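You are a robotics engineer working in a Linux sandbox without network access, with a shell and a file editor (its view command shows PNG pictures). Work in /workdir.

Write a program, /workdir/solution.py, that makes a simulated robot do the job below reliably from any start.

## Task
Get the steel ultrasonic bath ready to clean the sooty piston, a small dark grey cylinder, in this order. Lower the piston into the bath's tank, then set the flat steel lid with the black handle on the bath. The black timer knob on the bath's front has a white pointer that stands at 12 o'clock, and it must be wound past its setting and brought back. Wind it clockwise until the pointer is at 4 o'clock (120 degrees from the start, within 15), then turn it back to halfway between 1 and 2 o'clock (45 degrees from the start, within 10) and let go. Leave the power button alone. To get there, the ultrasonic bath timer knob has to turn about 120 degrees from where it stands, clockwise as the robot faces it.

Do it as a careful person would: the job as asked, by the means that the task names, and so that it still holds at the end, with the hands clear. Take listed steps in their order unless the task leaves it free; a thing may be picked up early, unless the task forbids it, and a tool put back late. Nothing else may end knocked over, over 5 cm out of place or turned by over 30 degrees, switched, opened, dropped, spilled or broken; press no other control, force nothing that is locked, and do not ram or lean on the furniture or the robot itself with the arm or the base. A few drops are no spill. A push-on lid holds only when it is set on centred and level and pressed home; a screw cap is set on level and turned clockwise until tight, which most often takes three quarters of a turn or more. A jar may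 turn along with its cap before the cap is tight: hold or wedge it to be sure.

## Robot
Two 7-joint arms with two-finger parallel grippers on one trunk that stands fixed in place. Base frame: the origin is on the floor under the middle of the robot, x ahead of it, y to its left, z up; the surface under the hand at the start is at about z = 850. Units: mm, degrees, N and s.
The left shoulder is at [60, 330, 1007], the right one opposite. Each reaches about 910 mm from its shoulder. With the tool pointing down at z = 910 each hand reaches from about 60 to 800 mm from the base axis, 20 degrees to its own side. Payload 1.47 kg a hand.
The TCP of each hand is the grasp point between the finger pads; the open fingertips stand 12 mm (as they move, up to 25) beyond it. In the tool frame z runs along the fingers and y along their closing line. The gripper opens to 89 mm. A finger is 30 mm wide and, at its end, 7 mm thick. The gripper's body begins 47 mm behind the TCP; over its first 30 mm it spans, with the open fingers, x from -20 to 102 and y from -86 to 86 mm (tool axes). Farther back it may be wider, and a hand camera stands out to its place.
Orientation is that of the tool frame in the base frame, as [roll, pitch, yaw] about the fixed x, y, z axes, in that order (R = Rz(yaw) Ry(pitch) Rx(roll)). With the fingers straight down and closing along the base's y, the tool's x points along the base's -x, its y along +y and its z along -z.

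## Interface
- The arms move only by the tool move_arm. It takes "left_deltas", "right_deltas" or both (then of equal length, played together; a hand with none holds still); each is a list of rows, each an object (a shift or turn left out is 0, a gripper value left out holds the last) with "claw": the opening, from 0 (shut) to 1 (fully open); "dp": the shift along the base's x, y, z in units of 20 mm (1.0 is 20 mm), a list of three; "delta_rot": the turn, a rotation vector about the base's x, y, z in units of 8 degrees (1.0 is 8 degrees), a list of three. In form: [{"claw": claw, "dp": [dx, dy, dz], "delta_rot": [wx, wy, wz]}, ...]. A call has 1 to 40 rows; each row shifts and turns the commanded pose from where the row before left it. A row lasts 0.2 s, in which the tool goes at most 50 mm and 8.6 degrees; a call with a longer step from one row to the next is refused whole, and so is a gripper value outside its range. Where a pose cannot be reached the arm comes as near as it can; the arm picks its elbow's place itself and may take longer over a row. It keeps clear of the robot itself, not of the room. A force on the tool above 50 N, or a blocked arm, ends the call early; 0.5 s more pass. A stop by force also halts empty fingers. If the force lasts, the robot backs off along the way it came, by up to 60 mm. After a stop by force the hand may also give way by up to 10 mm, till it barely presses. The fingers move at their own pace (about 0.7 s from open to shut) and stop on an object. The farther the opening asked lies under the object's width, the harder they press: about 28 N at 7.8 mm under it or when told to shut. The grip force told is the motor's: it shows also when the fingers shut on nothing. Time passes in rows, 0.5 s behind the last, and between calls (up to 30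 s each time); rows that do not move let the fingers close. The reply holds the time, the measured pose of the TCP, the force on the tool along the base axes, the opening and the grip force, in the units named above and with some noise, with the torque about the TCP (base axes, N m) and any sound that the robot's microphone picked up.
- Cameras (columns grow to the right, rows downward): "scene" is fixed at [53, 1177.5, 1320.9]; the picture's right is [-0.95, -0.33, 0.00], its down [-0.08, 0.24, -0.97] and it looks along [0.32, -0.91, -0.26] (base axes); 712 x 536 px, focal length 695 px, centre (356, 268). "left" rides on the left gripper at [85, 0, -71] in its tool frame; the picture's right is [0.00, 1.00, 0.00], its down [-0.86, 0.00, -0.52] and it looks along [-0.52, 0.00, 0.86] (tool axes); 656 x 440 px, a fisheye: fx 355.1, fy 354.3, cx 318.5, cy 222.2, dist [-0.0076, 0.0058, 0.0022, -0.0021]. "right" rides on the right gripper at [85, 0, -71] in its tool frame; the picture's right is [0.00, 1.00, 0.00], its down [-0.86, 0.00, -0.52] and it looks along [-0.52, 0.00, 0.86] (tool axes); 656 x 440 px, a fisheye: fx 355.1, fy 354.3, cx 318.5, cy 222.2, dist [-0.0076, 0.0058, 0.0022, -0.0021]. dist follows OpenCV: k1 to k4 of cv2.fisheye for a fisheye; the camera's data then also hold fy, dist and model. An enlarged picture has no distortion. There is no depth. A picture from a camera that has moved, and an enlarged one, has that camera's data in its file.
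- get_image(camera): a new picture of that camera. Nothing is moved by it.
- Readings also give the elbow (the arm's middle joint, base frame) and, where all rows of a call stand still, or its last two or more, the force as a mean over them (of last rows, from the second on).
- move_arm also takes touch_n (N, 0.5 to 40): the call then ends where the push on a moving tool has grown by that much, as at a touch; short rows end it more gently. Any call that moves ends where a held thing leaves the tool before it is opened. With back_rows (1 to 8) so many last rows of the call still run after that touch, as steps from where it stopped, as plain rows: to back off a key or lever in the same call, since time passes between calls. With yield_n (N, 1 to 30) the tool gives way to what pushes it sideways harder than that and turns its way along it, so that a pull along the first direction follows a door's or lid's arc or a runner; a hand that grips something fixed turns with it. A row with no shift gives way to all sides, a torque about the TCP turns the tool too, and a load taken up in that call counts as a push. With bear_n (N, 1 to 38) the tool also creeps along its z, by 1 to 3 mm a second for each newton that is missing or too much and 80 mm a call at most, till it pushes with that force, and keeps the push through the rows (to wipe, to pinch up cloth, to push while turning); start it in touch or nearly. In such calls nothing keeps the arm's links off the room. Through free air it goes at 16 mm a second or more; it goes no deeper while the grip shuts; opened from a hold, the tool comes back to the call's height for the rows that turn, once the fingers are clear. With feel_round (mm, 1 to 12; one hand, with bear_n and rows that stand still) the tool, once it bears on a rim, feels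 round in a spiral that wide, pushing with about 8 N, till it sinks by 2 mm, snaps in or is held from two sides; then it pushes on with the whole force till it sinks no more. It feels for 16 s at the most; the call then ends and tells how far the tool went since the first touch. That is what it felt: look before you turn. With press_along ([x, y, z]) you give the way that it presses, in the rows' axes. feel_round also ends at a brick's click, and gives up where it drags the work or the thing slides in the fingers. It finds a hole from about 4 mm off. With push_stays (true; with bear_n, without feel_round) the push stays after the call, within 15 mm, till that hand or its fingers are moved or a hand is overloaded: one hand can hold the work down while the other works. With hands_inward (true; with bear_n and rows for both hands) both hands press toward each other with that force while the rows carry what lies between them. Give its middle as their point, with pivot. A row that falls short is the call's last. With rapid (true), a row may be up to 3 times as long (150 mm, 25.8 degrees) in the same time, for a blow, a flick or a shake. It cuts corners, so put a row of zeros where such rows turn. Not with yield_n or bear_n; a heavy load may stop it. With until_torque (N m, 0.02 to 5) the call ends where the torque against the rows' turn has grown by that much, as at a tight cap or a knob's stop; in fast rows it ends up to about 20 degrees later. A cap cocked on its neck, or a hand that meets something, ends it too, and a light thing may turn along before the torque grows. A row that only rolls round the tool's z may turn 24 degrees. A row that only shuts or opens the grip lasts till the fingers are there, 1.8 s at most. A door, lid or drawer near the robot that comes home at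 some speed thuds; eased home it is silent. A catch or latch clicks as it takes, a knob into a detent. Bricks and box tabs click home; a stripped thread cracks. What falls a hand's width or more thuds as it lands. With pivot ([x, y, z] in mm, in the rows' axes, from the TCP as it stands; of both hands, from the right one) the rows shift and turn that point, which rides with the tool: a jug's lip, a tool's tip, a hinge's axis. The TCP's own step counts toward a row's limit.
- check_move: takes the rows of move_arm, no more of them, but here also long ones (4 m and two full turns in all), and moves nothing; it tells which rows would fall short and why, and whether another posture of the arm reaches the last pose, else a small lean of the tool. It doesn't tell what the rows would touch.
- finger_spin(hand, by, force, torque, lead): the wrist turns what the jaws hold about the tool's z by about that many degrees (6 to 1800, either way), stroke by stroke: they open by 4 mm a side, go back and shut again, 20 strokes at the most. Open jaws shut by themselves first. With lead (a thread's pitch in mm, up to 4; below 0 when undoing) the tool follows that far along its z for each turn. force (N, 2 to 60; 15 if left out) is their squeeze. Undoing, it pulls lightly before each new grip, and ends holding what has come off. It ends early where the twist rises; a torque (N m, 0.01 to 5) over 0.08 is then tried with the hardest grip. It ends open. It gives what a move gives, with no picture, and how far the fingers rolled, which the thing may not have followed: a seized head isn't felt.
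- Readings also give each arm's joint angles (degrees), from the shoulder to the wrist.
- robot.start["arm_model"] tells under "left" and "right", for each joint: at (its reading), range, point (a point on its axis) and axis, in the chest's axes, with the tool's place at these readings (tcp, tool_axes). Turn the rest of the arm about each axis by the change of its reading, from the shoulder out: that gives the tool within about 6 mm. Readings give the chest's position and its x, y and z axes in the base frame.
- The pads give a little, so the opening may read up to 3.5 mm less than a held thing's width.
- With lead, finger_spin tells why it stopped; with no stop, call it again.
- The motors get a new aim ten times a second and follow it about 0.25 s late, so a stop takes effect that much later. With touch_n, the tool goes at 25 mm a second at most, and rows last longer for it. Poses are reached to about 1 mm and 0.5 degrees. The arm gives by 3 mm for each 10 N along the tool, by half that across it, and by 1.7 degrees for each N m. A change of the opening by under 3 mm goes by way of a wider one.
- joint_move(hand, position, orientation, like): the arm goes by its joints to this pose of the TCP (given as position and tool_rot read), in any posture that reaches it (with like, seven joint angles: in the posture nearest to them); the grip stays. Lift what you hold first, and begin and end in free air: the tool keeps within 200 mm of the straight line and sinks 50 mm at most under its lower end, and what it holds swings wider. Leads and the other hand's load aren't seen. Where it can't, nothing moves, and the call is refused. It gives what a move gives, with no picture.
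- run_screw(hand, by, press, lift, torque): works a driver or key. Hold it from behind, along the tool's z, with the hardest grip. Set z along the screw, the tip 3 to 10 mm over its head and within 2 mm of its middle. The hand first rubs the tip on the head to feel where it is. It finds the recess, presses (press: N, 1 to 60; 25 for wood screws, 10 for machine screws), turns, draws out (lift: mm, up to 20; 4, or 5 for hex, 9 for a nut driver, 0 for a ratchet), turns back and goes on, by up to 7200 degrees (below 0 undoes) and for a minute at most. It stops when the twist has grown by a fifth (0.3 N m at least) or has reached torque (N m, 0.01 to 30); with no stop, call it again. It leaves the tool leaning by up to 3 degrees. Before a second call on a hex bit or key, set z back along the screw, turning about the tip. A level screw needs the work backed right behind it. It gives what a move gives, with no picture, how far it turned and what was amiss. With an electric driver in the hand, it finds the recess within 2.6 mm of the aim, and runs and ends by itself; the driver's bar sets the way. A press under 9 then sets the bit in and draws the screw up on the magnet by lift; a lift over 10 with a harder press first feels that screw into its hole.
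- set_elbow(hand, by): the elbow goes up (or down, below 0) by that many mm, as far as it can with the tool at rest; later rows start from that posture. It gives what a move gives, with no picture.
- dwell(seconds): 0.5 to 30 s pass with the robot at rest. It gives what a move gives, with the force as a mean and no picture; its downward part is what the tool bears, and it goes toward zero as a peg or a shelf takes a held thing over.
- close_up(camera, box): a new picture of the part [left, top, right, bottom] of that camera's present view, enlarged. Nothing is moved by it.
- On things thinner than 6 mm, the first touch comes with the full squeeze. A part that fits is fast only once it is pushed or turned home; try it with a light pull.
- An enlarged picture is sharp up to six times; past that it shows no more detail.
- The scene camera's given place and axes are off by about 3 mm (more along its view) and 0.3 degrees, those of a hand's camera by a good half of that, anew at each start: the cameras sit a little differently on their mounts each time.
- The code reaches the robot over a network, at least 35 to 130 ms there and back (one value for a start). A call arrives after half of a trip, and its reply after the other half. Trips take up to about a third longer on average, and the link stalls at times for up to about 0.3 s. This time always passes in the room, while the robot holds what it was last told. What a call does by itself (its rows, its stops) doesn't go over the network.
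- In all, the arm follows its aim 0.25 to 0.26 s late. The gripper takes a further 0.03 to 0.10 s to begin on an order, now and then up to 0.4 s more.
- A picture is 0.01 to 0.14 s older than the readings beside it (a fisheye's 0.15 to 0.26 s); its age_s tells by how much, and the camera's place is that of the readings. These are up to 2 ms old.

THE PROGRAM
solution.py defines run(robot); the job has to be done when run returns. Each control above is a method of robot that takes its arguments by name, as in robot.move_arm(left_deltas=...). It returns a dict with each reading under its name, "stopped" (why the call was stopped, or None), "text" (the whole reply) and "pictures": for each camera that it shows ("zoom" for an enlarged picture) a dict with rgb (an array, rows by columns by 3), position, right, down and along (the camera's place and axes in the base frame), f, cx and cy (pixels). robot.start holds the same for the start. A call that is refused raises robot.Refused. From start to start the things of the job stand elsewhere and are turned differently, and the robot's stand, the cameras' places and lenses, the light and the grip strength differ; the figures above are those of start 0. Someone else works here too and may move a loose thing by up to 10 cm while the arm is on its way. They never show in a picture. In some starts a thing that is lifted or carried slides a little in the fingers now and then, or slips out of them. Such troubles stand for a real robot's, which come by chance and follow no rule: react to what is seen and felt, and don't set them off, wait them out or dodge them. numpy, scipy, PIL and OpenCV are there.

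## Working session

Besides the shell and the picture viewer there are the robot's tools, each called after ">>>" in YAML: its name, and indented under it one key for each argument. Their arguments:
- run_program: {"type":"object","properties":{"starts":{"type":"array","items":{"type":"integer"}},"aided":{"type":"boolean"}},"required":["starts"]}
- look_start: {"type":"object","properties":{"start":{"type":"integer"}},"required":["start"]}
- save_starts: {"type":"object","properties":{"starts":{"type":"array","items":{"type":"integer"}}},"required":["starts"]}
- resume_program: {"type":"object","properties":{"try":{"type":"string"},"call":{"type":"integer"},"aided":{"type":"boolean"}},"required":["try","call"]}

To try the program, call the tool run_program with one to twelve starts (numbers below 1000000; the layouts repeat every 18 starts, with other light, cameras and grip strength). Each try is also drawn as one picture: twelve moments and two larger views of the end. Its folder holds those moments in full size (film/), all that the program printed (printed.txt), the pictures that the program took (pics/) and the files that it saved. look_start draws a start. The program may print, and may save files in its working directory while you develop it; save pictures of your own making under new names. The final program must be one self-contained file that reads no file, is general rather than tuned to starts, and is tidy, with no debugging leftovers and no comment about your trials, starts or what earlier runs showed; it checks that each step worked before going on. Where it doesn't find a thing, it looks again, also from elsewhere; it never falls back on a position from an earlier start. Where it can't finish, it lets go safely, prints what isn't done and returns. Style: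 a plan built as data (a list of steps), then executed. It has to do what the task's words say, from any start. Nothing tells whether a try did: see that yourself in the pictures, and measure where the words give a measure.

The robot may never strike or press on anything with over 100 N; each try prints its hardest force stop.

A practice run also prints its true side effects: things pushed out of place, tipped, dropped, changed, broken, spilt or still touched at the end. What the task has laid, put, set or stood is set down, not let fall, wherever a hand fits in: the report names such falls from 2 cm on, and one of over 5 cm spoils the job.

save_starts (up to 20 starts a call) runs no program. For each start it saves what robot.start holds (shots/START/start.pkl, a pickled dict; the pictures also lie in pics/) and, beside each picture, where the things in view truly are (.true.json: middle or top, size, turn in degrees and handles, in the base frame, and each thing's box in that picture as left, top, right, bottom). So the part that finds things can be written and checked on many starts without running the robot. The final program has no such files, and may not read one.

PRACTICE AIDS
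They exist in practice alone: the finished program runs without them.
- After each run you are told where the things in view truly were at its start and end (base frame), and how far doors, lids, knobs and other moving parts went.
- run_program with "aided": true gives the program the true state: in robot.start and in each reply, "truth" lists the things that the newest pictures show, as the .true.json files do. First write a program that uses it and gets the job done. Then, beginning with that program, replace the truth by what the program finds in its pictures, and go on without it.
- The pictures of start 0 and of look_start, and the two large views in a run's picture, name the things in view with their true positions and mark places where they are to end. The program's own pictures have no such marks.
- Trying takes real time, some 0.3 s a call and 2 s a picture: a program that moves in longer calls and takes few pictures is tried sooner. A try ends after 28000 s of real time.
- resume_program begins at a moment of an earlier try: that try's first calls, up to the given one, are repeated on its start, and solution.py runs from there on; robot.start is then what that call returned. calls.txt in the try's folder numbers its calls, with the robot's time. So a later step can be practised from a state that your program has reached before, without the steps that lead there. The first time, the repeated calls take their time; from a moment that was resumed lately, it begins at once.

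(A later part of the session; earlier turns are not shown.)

>>> run_program:
  starts: [1,15,11,2]
  aided: true

```text
start 1: the program ran to its end; ended at 144 s after 57 calls; force stops 0; side effects: none; picture: runs/044_start1/film.png
truly, at the start (base frame, mm): sooty piston middle [279.0, -201.0, 873.0], turned 35.0 degrees; bath lid middle [330.0, 341.0, 866.0], turned -171.0 degrees; ultrasonic bath middle [650.0, 160.0, 940.0], turned -90.0 degrees; ultrasonic bath timer knob middle [553.0, 126.0, 882.0], turned to 0.0 degrees (shut 0.0, open 270.0); degreaser bottle trigger middle [640.0, 9.0, 1030.0], turned to -0.0 degrees (shut 0.0, open 20.0); new spark plug middle [510.0, -30.0, 894.0], turned -90.0 degrees; spark plug stand middle [510.0, -30.0, 861.0], turned -90.0 degrees; brass jet block middle [350.0, -180.0, 858.0], turned -90.0 degrees; new air filter middle [500.0, -200.0, 877.0], turned -86.0 degrees; degreaser bottle middle [650.0, -20.0, 962.0], turned -70.0 degrees; measuring jug middle [650.0, -220.0, 922.0], turned -70.0 degrees
truly, at the end (base frame, mm): sooty piston middle [671.0, 159.0, 930.0], turned 0.0 degrees; bath top [650.0, 160.0, 910.0], turned -90.0 degrees; bath lid middle [330.0, 341.0, 866.0], turned -171.0 degrees; ultrasonic bath middle [650.0, 160.0, 940.0], turned -90.0 degrees; ultrasonic bath timer knob middle [553.0, 126.0, 882.0], turned to 0.0 degrees (shut 0.0, open 270.0); degreaser bottle trigger middle [640.0, 9.0, 1030.0], turned to -0.0 degrees (shut 0.0, open 20.0); new spark plug middle [510.0, -30.0, 894.0], turned -90.0 degrees; degreaser bottle middle [650.0, -20.0, 962.0], turned -70.0 degrees; spare sprocket middle [350.0, -650.0, 852.0], turned -90.0 degrees; sponge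 middle [350.0, -500.0, 866.0]; spark plug stand middle [510.0, -30.0, 861.0], turned -90.0 degrees; wheel spindle middle [644.0, 410.0, 859.0], turned -88.0 degrees; bottom third small-parts cabinet drawer middle [895.0, 151.0, 1299.0], slid to 0.0 (shut 0.0, open 125.0); bottom second small-parts cabinet drawer middle [895.0, 248.0, 1299.0], slid to 0.0 (shut 0.0, open 125.0); bottom right small-parts cabinet drawer middle [895.0, 54.0, 1299.0], slid to 0.0 (shut 0.0, open 125.0); new air filter middle [500.0, -200.0, 877.0], turned -86.0 degrees
truly, parts that move: ultrasonic bath timer knob turns from 0 (shut) to 270 (open) degrees: 0 at the start, 0 to 0 on the way, 0 at the end; degreaser bottle trigger turns from 0 (shut) to 20 (open) degrees: -0 at the start, -0 to -0 on the way, -0 at the end; ultrasonic bath power button slides from 0 (shut) to 2 (open) mm: -0 at the start, -0 to -0 on the way, -0 at the end; vice jaw slides from 0 (shut) to 80 (open) mm: 0 at the start, 0 to 0 on the way, 0 at the end; vice screw bar turns from 0 (shut) to 200 (open) degrees: 0 at the start, 0 to 0 on the way, 0 at the end; bottom third small-parts cabinet drawer slides from 0 (shut) to 125 (open) mm: 0 at the start, 0 to 0 on the way, 0 at the end; bottom second small-parts cabinet drawer slides from 0 (shut) to 125 (open) mm: 0 at the start, 0 to 0 on the way, 0 at the end; bottom right small-parts cabinet drawer slides from 0 (shut) to 125 (open) mm: 0 at the start, 0 to 0 on the way, 0 at the end
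dev: let go at 97 -48 817 60
Could not lower the piston into the tank: dev.
Done: the piston is in the tank, the lid is on and the timer is set.
t 143.6 None

start 15: the program ran to its end; ended at 155 s after 67 calls; force stops 0; side effects: none; picture: runs/044_start15/film.png
truly, at the start (base frame, mm): sooty piston middle [420.0, -231.0, 873.0], turned -21.0 degrees; bath lid middle [288.0, 234.0, 866.0], turned 79.0 degrees; ultrasonic bath middle [650.0, 60.0, 940.0], turned -90.0 degrees; ultrasonic bath timer knob middle [553.0, 26.0, 882.0], turned to 0.0 degrees (shut 0.0, open 270.0); degreaser bottle trigger middle [640.0, -91.0, 1030.0], turned to -0.0 degrees (shut 0.0, open 20.0); new spark plug middle [510.0, -130.0, 894.0], turned -90.0 degrees; spark plug stand middle [510.0, -130.0, 861.0], turned -90.0 degrees; brass jet block middle [350.0, -280.0, 858.0], turned -90.0 degrees; degreaser bottle middle [650.0, -120.0, 962.0], turned -70.0 degrees; new air filter middle [500.0, -300.0, 877.0], turned -86.0 degrees
truly, at the end (base frame, mm): sooty piston middle [677.0, 58.0, 933.0], turned -85.0 degrees; bath top [650.0, 60.0, 910.0], turned -90.0 degrees; bath lid middle [288.0, 234.0, 866.0], turned 79.0 degrees; ultrasonic bath middle [650.0, 60.0, 940.0], turned -90.0 degrees; ultrasonic bath timer knob middle [553.0, 26.0, 882.0], turned to 0.0 degrees (shut 0.0, open 270.0); vice jaw middle [240.0, 630.0, 920.0], slid to 0.0 (shut 0.0, open 80.0); vice screw bar middle [165.0, 630.0, 896.0], turned to 0.0 degrees (shut 0.0, open 200.0); degreaser bottle trigger middle [640.0, -91.0, 1030.0], turned to -0.0 degrees (shut 0.0, open 20.0); ultrasonic bath power button middle [559.0, -35.0, 876.0], slid to -0.0 (shut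 0.0, open 2.0); new spark plug middle [510.0, -130.0, 894.0], turned -90.0 degrees; degreaser bottle middle [650.0, -120.0, 962.0], turned -70.0 degrees; spark plug stand middle [510.0, -130.0, 861.0], turned -90.0 degrees; spindle nut middle [648.0, 216.0, 859.0], turned 170.0 degrees; wheel spindle middle [644.0, 310.0, 859.0], turned -88.0 degrees; bottom third small-parts cabinet drawer middle [895.0, 51.0, 1299.0], slid to 0.0 (shut 0.0, open 125.0); bottom second small-parts cabinet drawer middle [895.0, 148.0, 1299.0], slid to 0.0 (shut 0.0, open 125.0)
truly, parts that move: ultrasonic bath timer knob turns from 0 (shut) to 270 (open) degrees: 0 at the start, 0 to 0 on the way, 0 at the end; degreaser bottle trigger turns from 0 (shut) to 20 (open) degrees: -0 at the start, -0 to -0 on the way, -0 at the end; vice jaw slides from 0 (shut) to 80 (open) mm: 0 at the start, 0 to 0 on the way, 0 at the end; vice screw bar turns from 0 (shut) to 200 (open) degrees: 0 at the start, 0 to 0 on the way, 0 at the end; ultrasonic bath power button slides from 0 (shut) to 2 (open) mm: -0 at the start, -0 to -0 on the way, -0 at the end; kitchen scale tare button slides from 0 (shut) to 2 (open) mm: -0 at the start, -0 to -0 on the way, -0 at the end; bottom third small-parts cabinet drawer slides from 0 (shut) to 125 (open) mm: 0 at the start, 0 to 0 on the way, 0 at the end; bottom second small-parts cabinet drawer slides from 0 (shut) to 125 (open) mm: 0 at the start, 0 to 0 on the way, 0 at the end
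Could not pick up the piston: the piston is not between the fingers.
LEAN 77.5 lower the piston into the tank the left forearm leant on something, up to 59 N
Could not lower the piston into the tank: the left hand was stopped: stopped in row 6 (left hand): the arm was blocked (forearm on something outside); the commanded pose is now the measured one.
LEAN 79.4 lower the piston into the tank the left forearm leant on something, up to 47 N
On the way back: the left hand was stopped: stopped in row 2 (left hand): the arm was blocked (forearm on something outside); the commanded pose is now the measured one.
LEAN 81.0 lower the piston into the tank the left forearm leant on something, up to 51 N
LEAN 82.0 lower the piston into the tank the left forearm leant on something, up to 33 N
LEAN 82.8 lower the piston into the tank the left forearm leant on something, up to 39 N
While getting clear: the left hand was stopped: stopped in row 2 (left hand): the arm was blocked (forearm on something outside); the commanded pose is now the measured one.
LEAN 85.6 find the piston the left forearm leant on something, up to 20 N
Done: the piston is in the tank, the lid is on and the timer is set.
t 155.4 None

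start 11: the program ran to its end; ended at 114 s after 48 calls; force stops 0; side effects: none; picture: runs/044_start11/film.png
truly, at the start (base frame, mm): sooty piston middle [260.0, -69.0, 873.0], turned -81.0 degrees; bath lid middle [375.0, 405.0, 866.0], turned 108.0 degrees; ultrasonic bath middle [650.0, 160.0, 940.0], turned -90.0 degrees; ultrasonic bath timer knob middle [553.0, 126.0, 882.0], turned to 0.0 degrees (shut 0.0, open 270.0); degreaser bottle trigger middle [640.0, 9.0, 1030.0], turned to -0.0 degrees (shut 0.0, open 20.0); new spark plug middle [510.0, -30.0, 894.0], turned -90.0 degrees; degreaser bottle middle [650.0, -20.0, 962.0], turned -70.0 degrees; spark plug stand middle [510.0, -30.0, 861.0], turned -90.0 degrees; new air filter middle [500.0, -200.0, 877.0], turned -86.0 degrees; measuring jug middle [650.0, -220.0, 922.0], turned -70.0 degrees; brass jet block middle [350.0, -180.0, 858.0], turned -90.0 degrees
truly, at the end (base frame, mm): sooty piston middle [678.0, 159.0, 930.0], turned 180.0 degrees; bath top [650.0, 160.0, 910.0], turned -90.0 degrees; bath lid middle [375.0, 405.0, 866.0], turned 108.0 degrees; ultrasonic bath middle [650.0, 160.0, 940.0], turned -90.0 degrees; ultrasonic bath timer knob middle [553.0, 126.0, 882.0], turned to 0.0 degrees (shut 0.0, open 270.0); degreaser bottle trigger middle [640.0, 9.0, 1030.0], turned to -0.0 degrees (shut 0.0, open 20.0); new spark plug middle [510.0, -30.0, 894.0], turned -90.0 degrees; degreaser bottle middle [650.0, -20.0, 962.0], turned -70.0 degrees; spare sprocket middle [350.0, -650.0, 852.0], turned -90.0 degrees; sponge middle [350.0, -500.0, 866.0]; spark plug stand middle [510.0, -30.0, 861.0], turned -90.0 degrees; spindle nut middle [648.0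, 316.0, 859.0], turned 170.0 degrees; wheel spindle middle [644.0, 410.0, 859.0], turned -88.0 degrees; bottom third small-parts cabinet drawer middle [895.0, 151.0, 1299.0], slid to 0.0 (shut 0.0, open 125.0); bottom second small-parts cabinet drawer middle [895.0, 248.0, 1299.0], slid to 0.0 (shut 0.0, open 125.0); bottom right small-parts cabinet drawer middle [895.0, 54.0, 1299.0], slid to 0.0 (shut 0.0, open 125.0)
truly, parts that move: ultrasonic bath timer knob turns from 0 (shut) to 270 (open) degrees: 0 at the start, 0 to 0 on the way, 0 at the end; degreaser bottle trigger turns from 0 (shut) to 20 (open) degrees: -0 at the start, -0 to -0 on the way, -0 at the end; ultrasonic bath power button slides from 0 (shut) to 2 (open) mm: -0 at the start, -0 to -0 on the way, -0 at the end; bottom third small-parts cabinet drawer slides from 0 (shut) to 125 (open) mm: 0 at the start, 0 to 0 on the way, 0 at the end; bottom second small-parts cabinet drawer slides from 0 (shut) to 125 (open) mm: 0 at the start, 0 to 0 on the way, 0 at the end; bottom right small-parts cabinet drawer slides from 0 (shut) to 125 (open) mm: 0 at the start, 0 to 0 on the way, 0 at the end; kitchen scale tare button slides from 0 (shut) to 2 (open) mm: -0 at the start, -0 to -0 on the way, -0 at the end
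dev: let go at 109 -60 816 55
Could not lower the piston into the tank: dev.
Done: the piston is in the tank, the lid is on and the timer is set.
t 113.6 None

start 2: the program ran to its end; ended at 122 s after 51 calls; force stops 0; side effects: none; picture: runs/044_start2/film.png
truly, at the start (base frame, mm): sooty piston middle [260.0, -27.0, 873.0], turned 154.0 degrees; bath top [650.0, 160.0, 910.0], turned -90.0 degrees; bath lid middle [315.0, 439.0, 866.0], turned 51.0 degrees; ultrasonic bath middle [650.0, 160.0, 940.0], turned -90.0 degrees; ultrasonic bath timer knob middle [553.0, 126.0, 882.0], turned to 0.0 degrees (shut 0.0, open 270.0); degreaser bottle trigger middle [640.0, 9.0, 1030.0], turned to -0.0 degrees (shut 0.0, open 20.0); brass jet block middle [350.0, -180.0, 858.0], turned -90.0 degrees; new spark plug middle [510.0, -30.0, 894.0], turned -90.0 degrees; new air filter middle [500.0, -200.0, 877.0], turned -86.0 degrees; spark plug stand middle [510.0, -30.0, 861.0], turned -90.0 degrees
truly, at the end (base frame, mm): sooty piston middle [671.0, 159.0, 930.0], turned -179.0 degrees; bath top [650.0, 160.0, 910.0], turned -90.0 degrees; bath lid middle [315.0, 439.0, 866.0], turned 51.0 degrees; ultrasonic bath middle [650.0, 160.0, 940.0], turned -90.0 degrees; ultrasonic bath timer knob middle [553.0, 126.0, 882.0], turned to 0.0 degrees (shut 0.0, open 270.0); degreaser bottle trigger middle [640.0, 9.0, 1030.0], turned to -0.0 degrees (shut 0.0, open 20.0); new spark plug middle [510.0, -30.0, 894.0], turned -90.0 degrees; degreaser bottle middle [650.0, -20.0, 962.0], turned -70.0 degrees; spare sprocket middle [350.0, -650.0, 852.0], turned -90.0 degrees; sponge middle [350.0, -500.0, 866.0]; spark plug stand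 middle [510.0, -30.0, 861.0], turned -90.0 degrees; wheel spindle middle [644.0, 410.0, 859.0], turned -88.0 degrees; bottom third small-parts cabinet drawer middle [895.0, 151.0, 1299.0], slid to 0.0 (shut 0.0, open 125.0); bottom second small-parts cabinet drawer middle [895.0, 248.0, 1299.0], slid to 0.0 (shut 0.0, open 125.0); bottom right small-parts cabinet drawer middle [895.0, 54.0, 1299.0], slid to 0.0 (shut 0.0, open 125.0); new air filter middle [500.0, -200.0, 877.0], turned -86.0 degrees
truly, parts that move: ultrasonic bath timer knob turns from 0 (shut) to 270 (open) degrees: 0 at the start, 0 to 0 on the way, 0 at the end; degreaser bottle trigger turns from 0 (shut) to 20 (open) degrees: -0 at the start, -0 to -0 on the way, -0 at the end; ultrasonic bath power button slides from 0 (shut) to 2 (open) mm: -0 at the start, -0 to -0 on the way, -0 at the end; vice jaw slides from 0 (shut) to 80 (open) mm: 0 at the start, 0 to 0 on the way, 0 at the end; vice screw bar turns from 0 (shut) to 200 (open) degrees: 0 at the start, 0 to 0 on the way, 0 at the end; bottom third small-parts cabinet drawer slides from 0 (shut) to 125 (open) mm: 0 at the start, 0 to 0 on the way, 0 at the end; bottom second small-parts cabinet drawer slides from 0 (shut) to 125 (open) mm: 0 at the start, 0 to 0 on the way, 0 at the end; bottom right small-parts cabinet drawer slides from 0 (shut) to 125 (open) mm: 0 at the start, 0 to 0 on the way, 0 at the end
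dev: let go at 73 -89 824 55
Could not lower the piston into the tank: dev.
Done: the piston is in the tank, the lid is on and the timer is set.
t 122.4 None
```

```bash
cd /workdir; ls; ls runs | tail -8; cat runs/044_start15/log.txt | tail -80
```

```text
__pycache__
dev
dev_bak1
dev_bak2
dev_bak3
dev_bak4
mont.py
pics
runs
shots
solution.py
start0
summ.py
043_start200006
043_start200009
043_start200011
043_start200014
044_start1
044_start11
044_start15
044_start2
    seek None
    66.0 l move_ 22 5.0 [ 442.1 -163.8  894.9] F [-0.3  0.  -1. ] w 66.1 g 0.0 q [ 51  25   1 100  -1  42   1]  
  view 6
    fit standing [ 441.6 -161.6  873.5] yaw 0.0 tilt 0.0 m 0.78 s 1.00
    67.8 l move_ 1  [ 442.1 -163.8  895.3] F [-0.2  0.1 -0.7] w 39.8 g 20.6 q [ 51  25   1 100  -1  42   1]  
    68.8 l dwell 0  [ 442.1 -163.8  895.3] F [ 0.1 -0.5  0.2] w 39.8 g 20.8 q [ 51  25   1 100  -1  42   1]  
    71.2 l move_ 9  [ 441.8 -166.  1098.3] F [-0.2  0.3 -0.5] w 39.8 g 20.5 q [50 20  3 73 -1 74  1]  
  view 7
    held [-7.6  0.2 21.1] yaw -24.0 tilt 0
    ok cpu 0.5 bath [651.   59.6] 0.2 thing [ 441.6 -161.6  873.5] 
# lower the piston into the tank
    72.4 l move_ 3  [ 441.7 -165.2 1139.1] F [0.6 0.1 0. ] w 39.8 g 21.4 q [50 22  3 63 -1 82  1]  
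    74.7 l joint 0  [  91.5   37.1 1139.8] F [-0.1  0.3 -0.6] w 39.8 g 21.3 q [ 81 -45   2 129   1  83  -1]  
    77.5 l move_ 11  [ 94.3  36.2 952.3] F [ 0.   0.4 -1. ] w 39.8 g 21.2 q [114 -84 -40 179 -63  53  37] stopped in row 6 (left hand): the arm was blocked (forearm on something outside); the commanded pose is now the measured one 
LEAN the left forearm leant on something, up to 59 N
!! the left hand was stopped: stopped in row 6 (left hand): the arm was blocked (forearm on something outside); the commanded pose is now the measured one
    78.5 l dwell 0  [ 94.8  36.3 952.3] F [ 0.2  0.8 -0.5] w 39.8 g 21.1 q [114 -84 -40 179 -63  53  37]  
    79.4 l move_ 12  [ 95.1  39.3 953.1] F [ 0.1  0.2 -1.8] w 39.8 g 20.9 q [114 -85 -38 179 -62  54  37] stopped in row 2 (left hand): the arm was blocked (forearm on something outside); the commanded pose is now the measured one 
LEAN the left forearm leant on something, up to 47 N
    81.0 l move_ 21 4 [ 96.9  41.6 928.4] F [-0.2  0.4 -0.1] w 39.8 g 20.6 q [112 -84 -43 181 -67  52  37] stopped in row 6 (left hand): the arm was blocked (forearm on something outside); the commanded pose is now the measured one 
LEAN the left forearm leant on something, up to 51 N
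    82.0 l move_ 1  [ 96.6  42.  928.3] F [0.3 0.5 0.8] w 51.9 g 0.1 q [112 -83 -43 181 -67  52  37]  thud
LEAN the left forearm leant on something, up to 33 N
    82.8 l move_ 13  [ 98.5  43.9 926. ] F [-0.2  0.5  0.5] w 51.9 g 0.1 q [112 -84 -43 181 -67  53  37] stopped in row 2 (left hand): the arm was blocked (forearm on something outside); the commanded pose is now the measured one 
LEAN the left forearm leant on something, up to 39 N
# find the piston
    85.6 l joint 0  [ 360.1  270.2 1149.9] F [0.3 0.1 0. ] w 51.9 g 0.0 q [ 11 -30   0 115   0  96   0]  
LEAN the left forearm leant on something, up to 20 N
    88.8 l move_ 13  [ 169.5  630.1 1114.7] F [ 0.6 -0.1  0. ] w 51.9 g 0.0 q [-22 -38 -31 120 -19  94  21]  
    92.0 r move_ 13  [ 357.3 -270.2 1151.2] F [1.2 0.5 0.6] w 88.7 g 0.1 q [  9 -31   2 115   1  96  -1]  
    93.0 r joint 0  [ 386.4 -186.  1220.5] F [ 0.3  0.5 -0.2] w 88.7 g 0.0 q [ 23 -32   1 110   0  84   0]  
    94.0 r dwell 0  [ 386.7 -185.3 1219.8] F [0.  0.5 0.7] w 88.7 g 0.0 q [ 23 -32   1 110   0  83   0]  
  view 8
    seek None
    seek None
   101.4 r joint 0  [  47.7  -49.4 1159. ] F [ 0.  -0.8  0.2] w 88.7 g 0.1 q [ 90 -50   1 130   2  83  -2]  
   102.5 r dwell 0  [  47.7  -49.5 1159.1] F [-0.5  0.2 -1.1] w 88.7 g 0.2 q [ 90 -50   2 130   2  83  -2]  
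  view 9
    seek None
    seek (array([100.8,  23.4, 763.5]), 'standing', np.float64(1.23))
    ok cpu 9.6 bath [651.   59.6] 0.2 thing [100.8  23.4 763.5] 
# reach for the piston
   111.0 r joint 0  [ 100.6   23.5 1140.3] F [-0.1 -0.9  1.1] w 88.7 g 0.1 q [ 83 -30   5 119  -7  82  50]  
    check every row is in reach
    way right ('piston', 40.0, 1) clear 13.6 cost 0.18
    ok cpu 1.2 bath [651.   59.6] 0.2 thing [100.8  23.4 763.5] 
# pick up the piston
   112.0 r move_ 1  [ 100.5   23.5 1140.4] F [-0.1 -0.2 -0.2] w 66.2 g 0.0 q [ 83 -30   5 119  -7  82  50]  
   120.6 r move_ 40 5.0 [100.9  23.4 940.6] F [-0.2  0.  -0.3] w 66.2 g 0.1 q [ 81 -27   7 150  -9  49  54]  
   123.0 r move_ 9 5.0 [101.   23.5 895.2] F [0.7 0.4 0.3] w 66.2 g 0.0 q [ 81 -22   7 154 -11  40  57]  
  view 10
    fit standing [100.   24.3 763.5] yaw 0.0 tilt 0.0 m 0.91 s 1.00
    seek None
   128.8 r move_ 22 5.0 [ 99.9  26.  785.9] F [0.3 0.6 0.6] w 66.2 g 0.1 q [ 72  -2  12 158 -31  17  74]  
   129.9 r move_ 1  [100.1  25.1 786.1] F [ 0.3  0.5 -0.6] w 39.6 g 21.0 q [ 72  -2  12 158 -31  17  74]  
   130.9 r dwell 0  [100.1  25.1 786.1] F [-0.5  0.9  0.5] w 39.6 g 20.7 q [ 72  -2  12 158 -31  17  74]  
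   134.1 r move_ 13  [  99.7   23.3 1099.5] F [ 0.4  0.3 -1.3] w 39.6 g 20.9 q [ 81 -31   6 126  -7  76  50]  
  view 11
    held [-6.4  0.6 21.6] yaw -47.0 tilt 0
    ok cpu 0.9 bath [651.   59.6] 0.2 thing [100.   24.3 763.5] 
# lower the piston into the tank
   139.1 r move_ 21  [ 636.    59.4 1100.1] F [-0.3 -0.4 -0.8] w 39.6 g 21.0 q [ 47  39 -20  47   2  79  33]  
  view 12
    held [-6.7  0.4 22.1] yaw -85.0 tilt 6
  view 13
    fit bath [ 650.    56.6 1030. ] yaw -0.2 tilt 0.0 m 0.97 s 0.69
   146.1 r move_ 31 5.0 [675.5  58.8 961.8] F [0.4 0.2 0. ] w 39.6 g 20.8 q [ 42  50 -16  48   6  72  32]  
   148.3 r move_ 12 3 [677.5  58.3 956.2] F [-0.3 -0.7 -1.1] w 39.6 g 20.9 q [ 42  51 -16  48   6  71  32] stopped in row 8 (right hand): the force on the tool changed by as much as was asked; the commanded pose now lies on the row's line, as far along as the tool got 
   149.3 r move_ 1  [677.5  58.2 956.1] F [-0.8 -1.1  0.6] w 53.9 g 0.1 q [ 42  51 -16  48   6  71  32]  
   152.4 r move_ 13  [ 635.3   54.9 1101.8] F [-0.2  0.5  0. ] w 53.9 g 0.0 q [ 46  38 -18  47   0  80  34]  
   153.6 r move_ 1  [ 635.3   54.9 1101.8] F [0.6 0.5 0.4] w 88.8 g 0.0 q [ 46  38 -18  47   0  80  34]  
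    ok cpu 0.2 bath [650.   56.6] -0.2 thing [100.   24.3 763.5] 
# look into the tank
  view 14
   155.4 r move_ 6  [ 502.7   53.2 1137.9] F [0.3 0.5 0.5] w 88.8 g 0.0 q [ 57  16 -16  72  -4  83  42]  
    fit bath [ 649.9   56.9 1030. ] yaw -0.2 tilt 0.0 m 0.99 s 0.80
    ok cpu 0.1 bath [649.9  56.9] -0.2 thing [100.   24.3 763.5] 
# see the piston in the tank
    seek (array([677. ,  55.9, 933.5]), 'standing', np.float64(1.05))
    ok cpu 1.2 bath [649.9  56.9] -0.2 thing [100.   24.3 763.5] 
```

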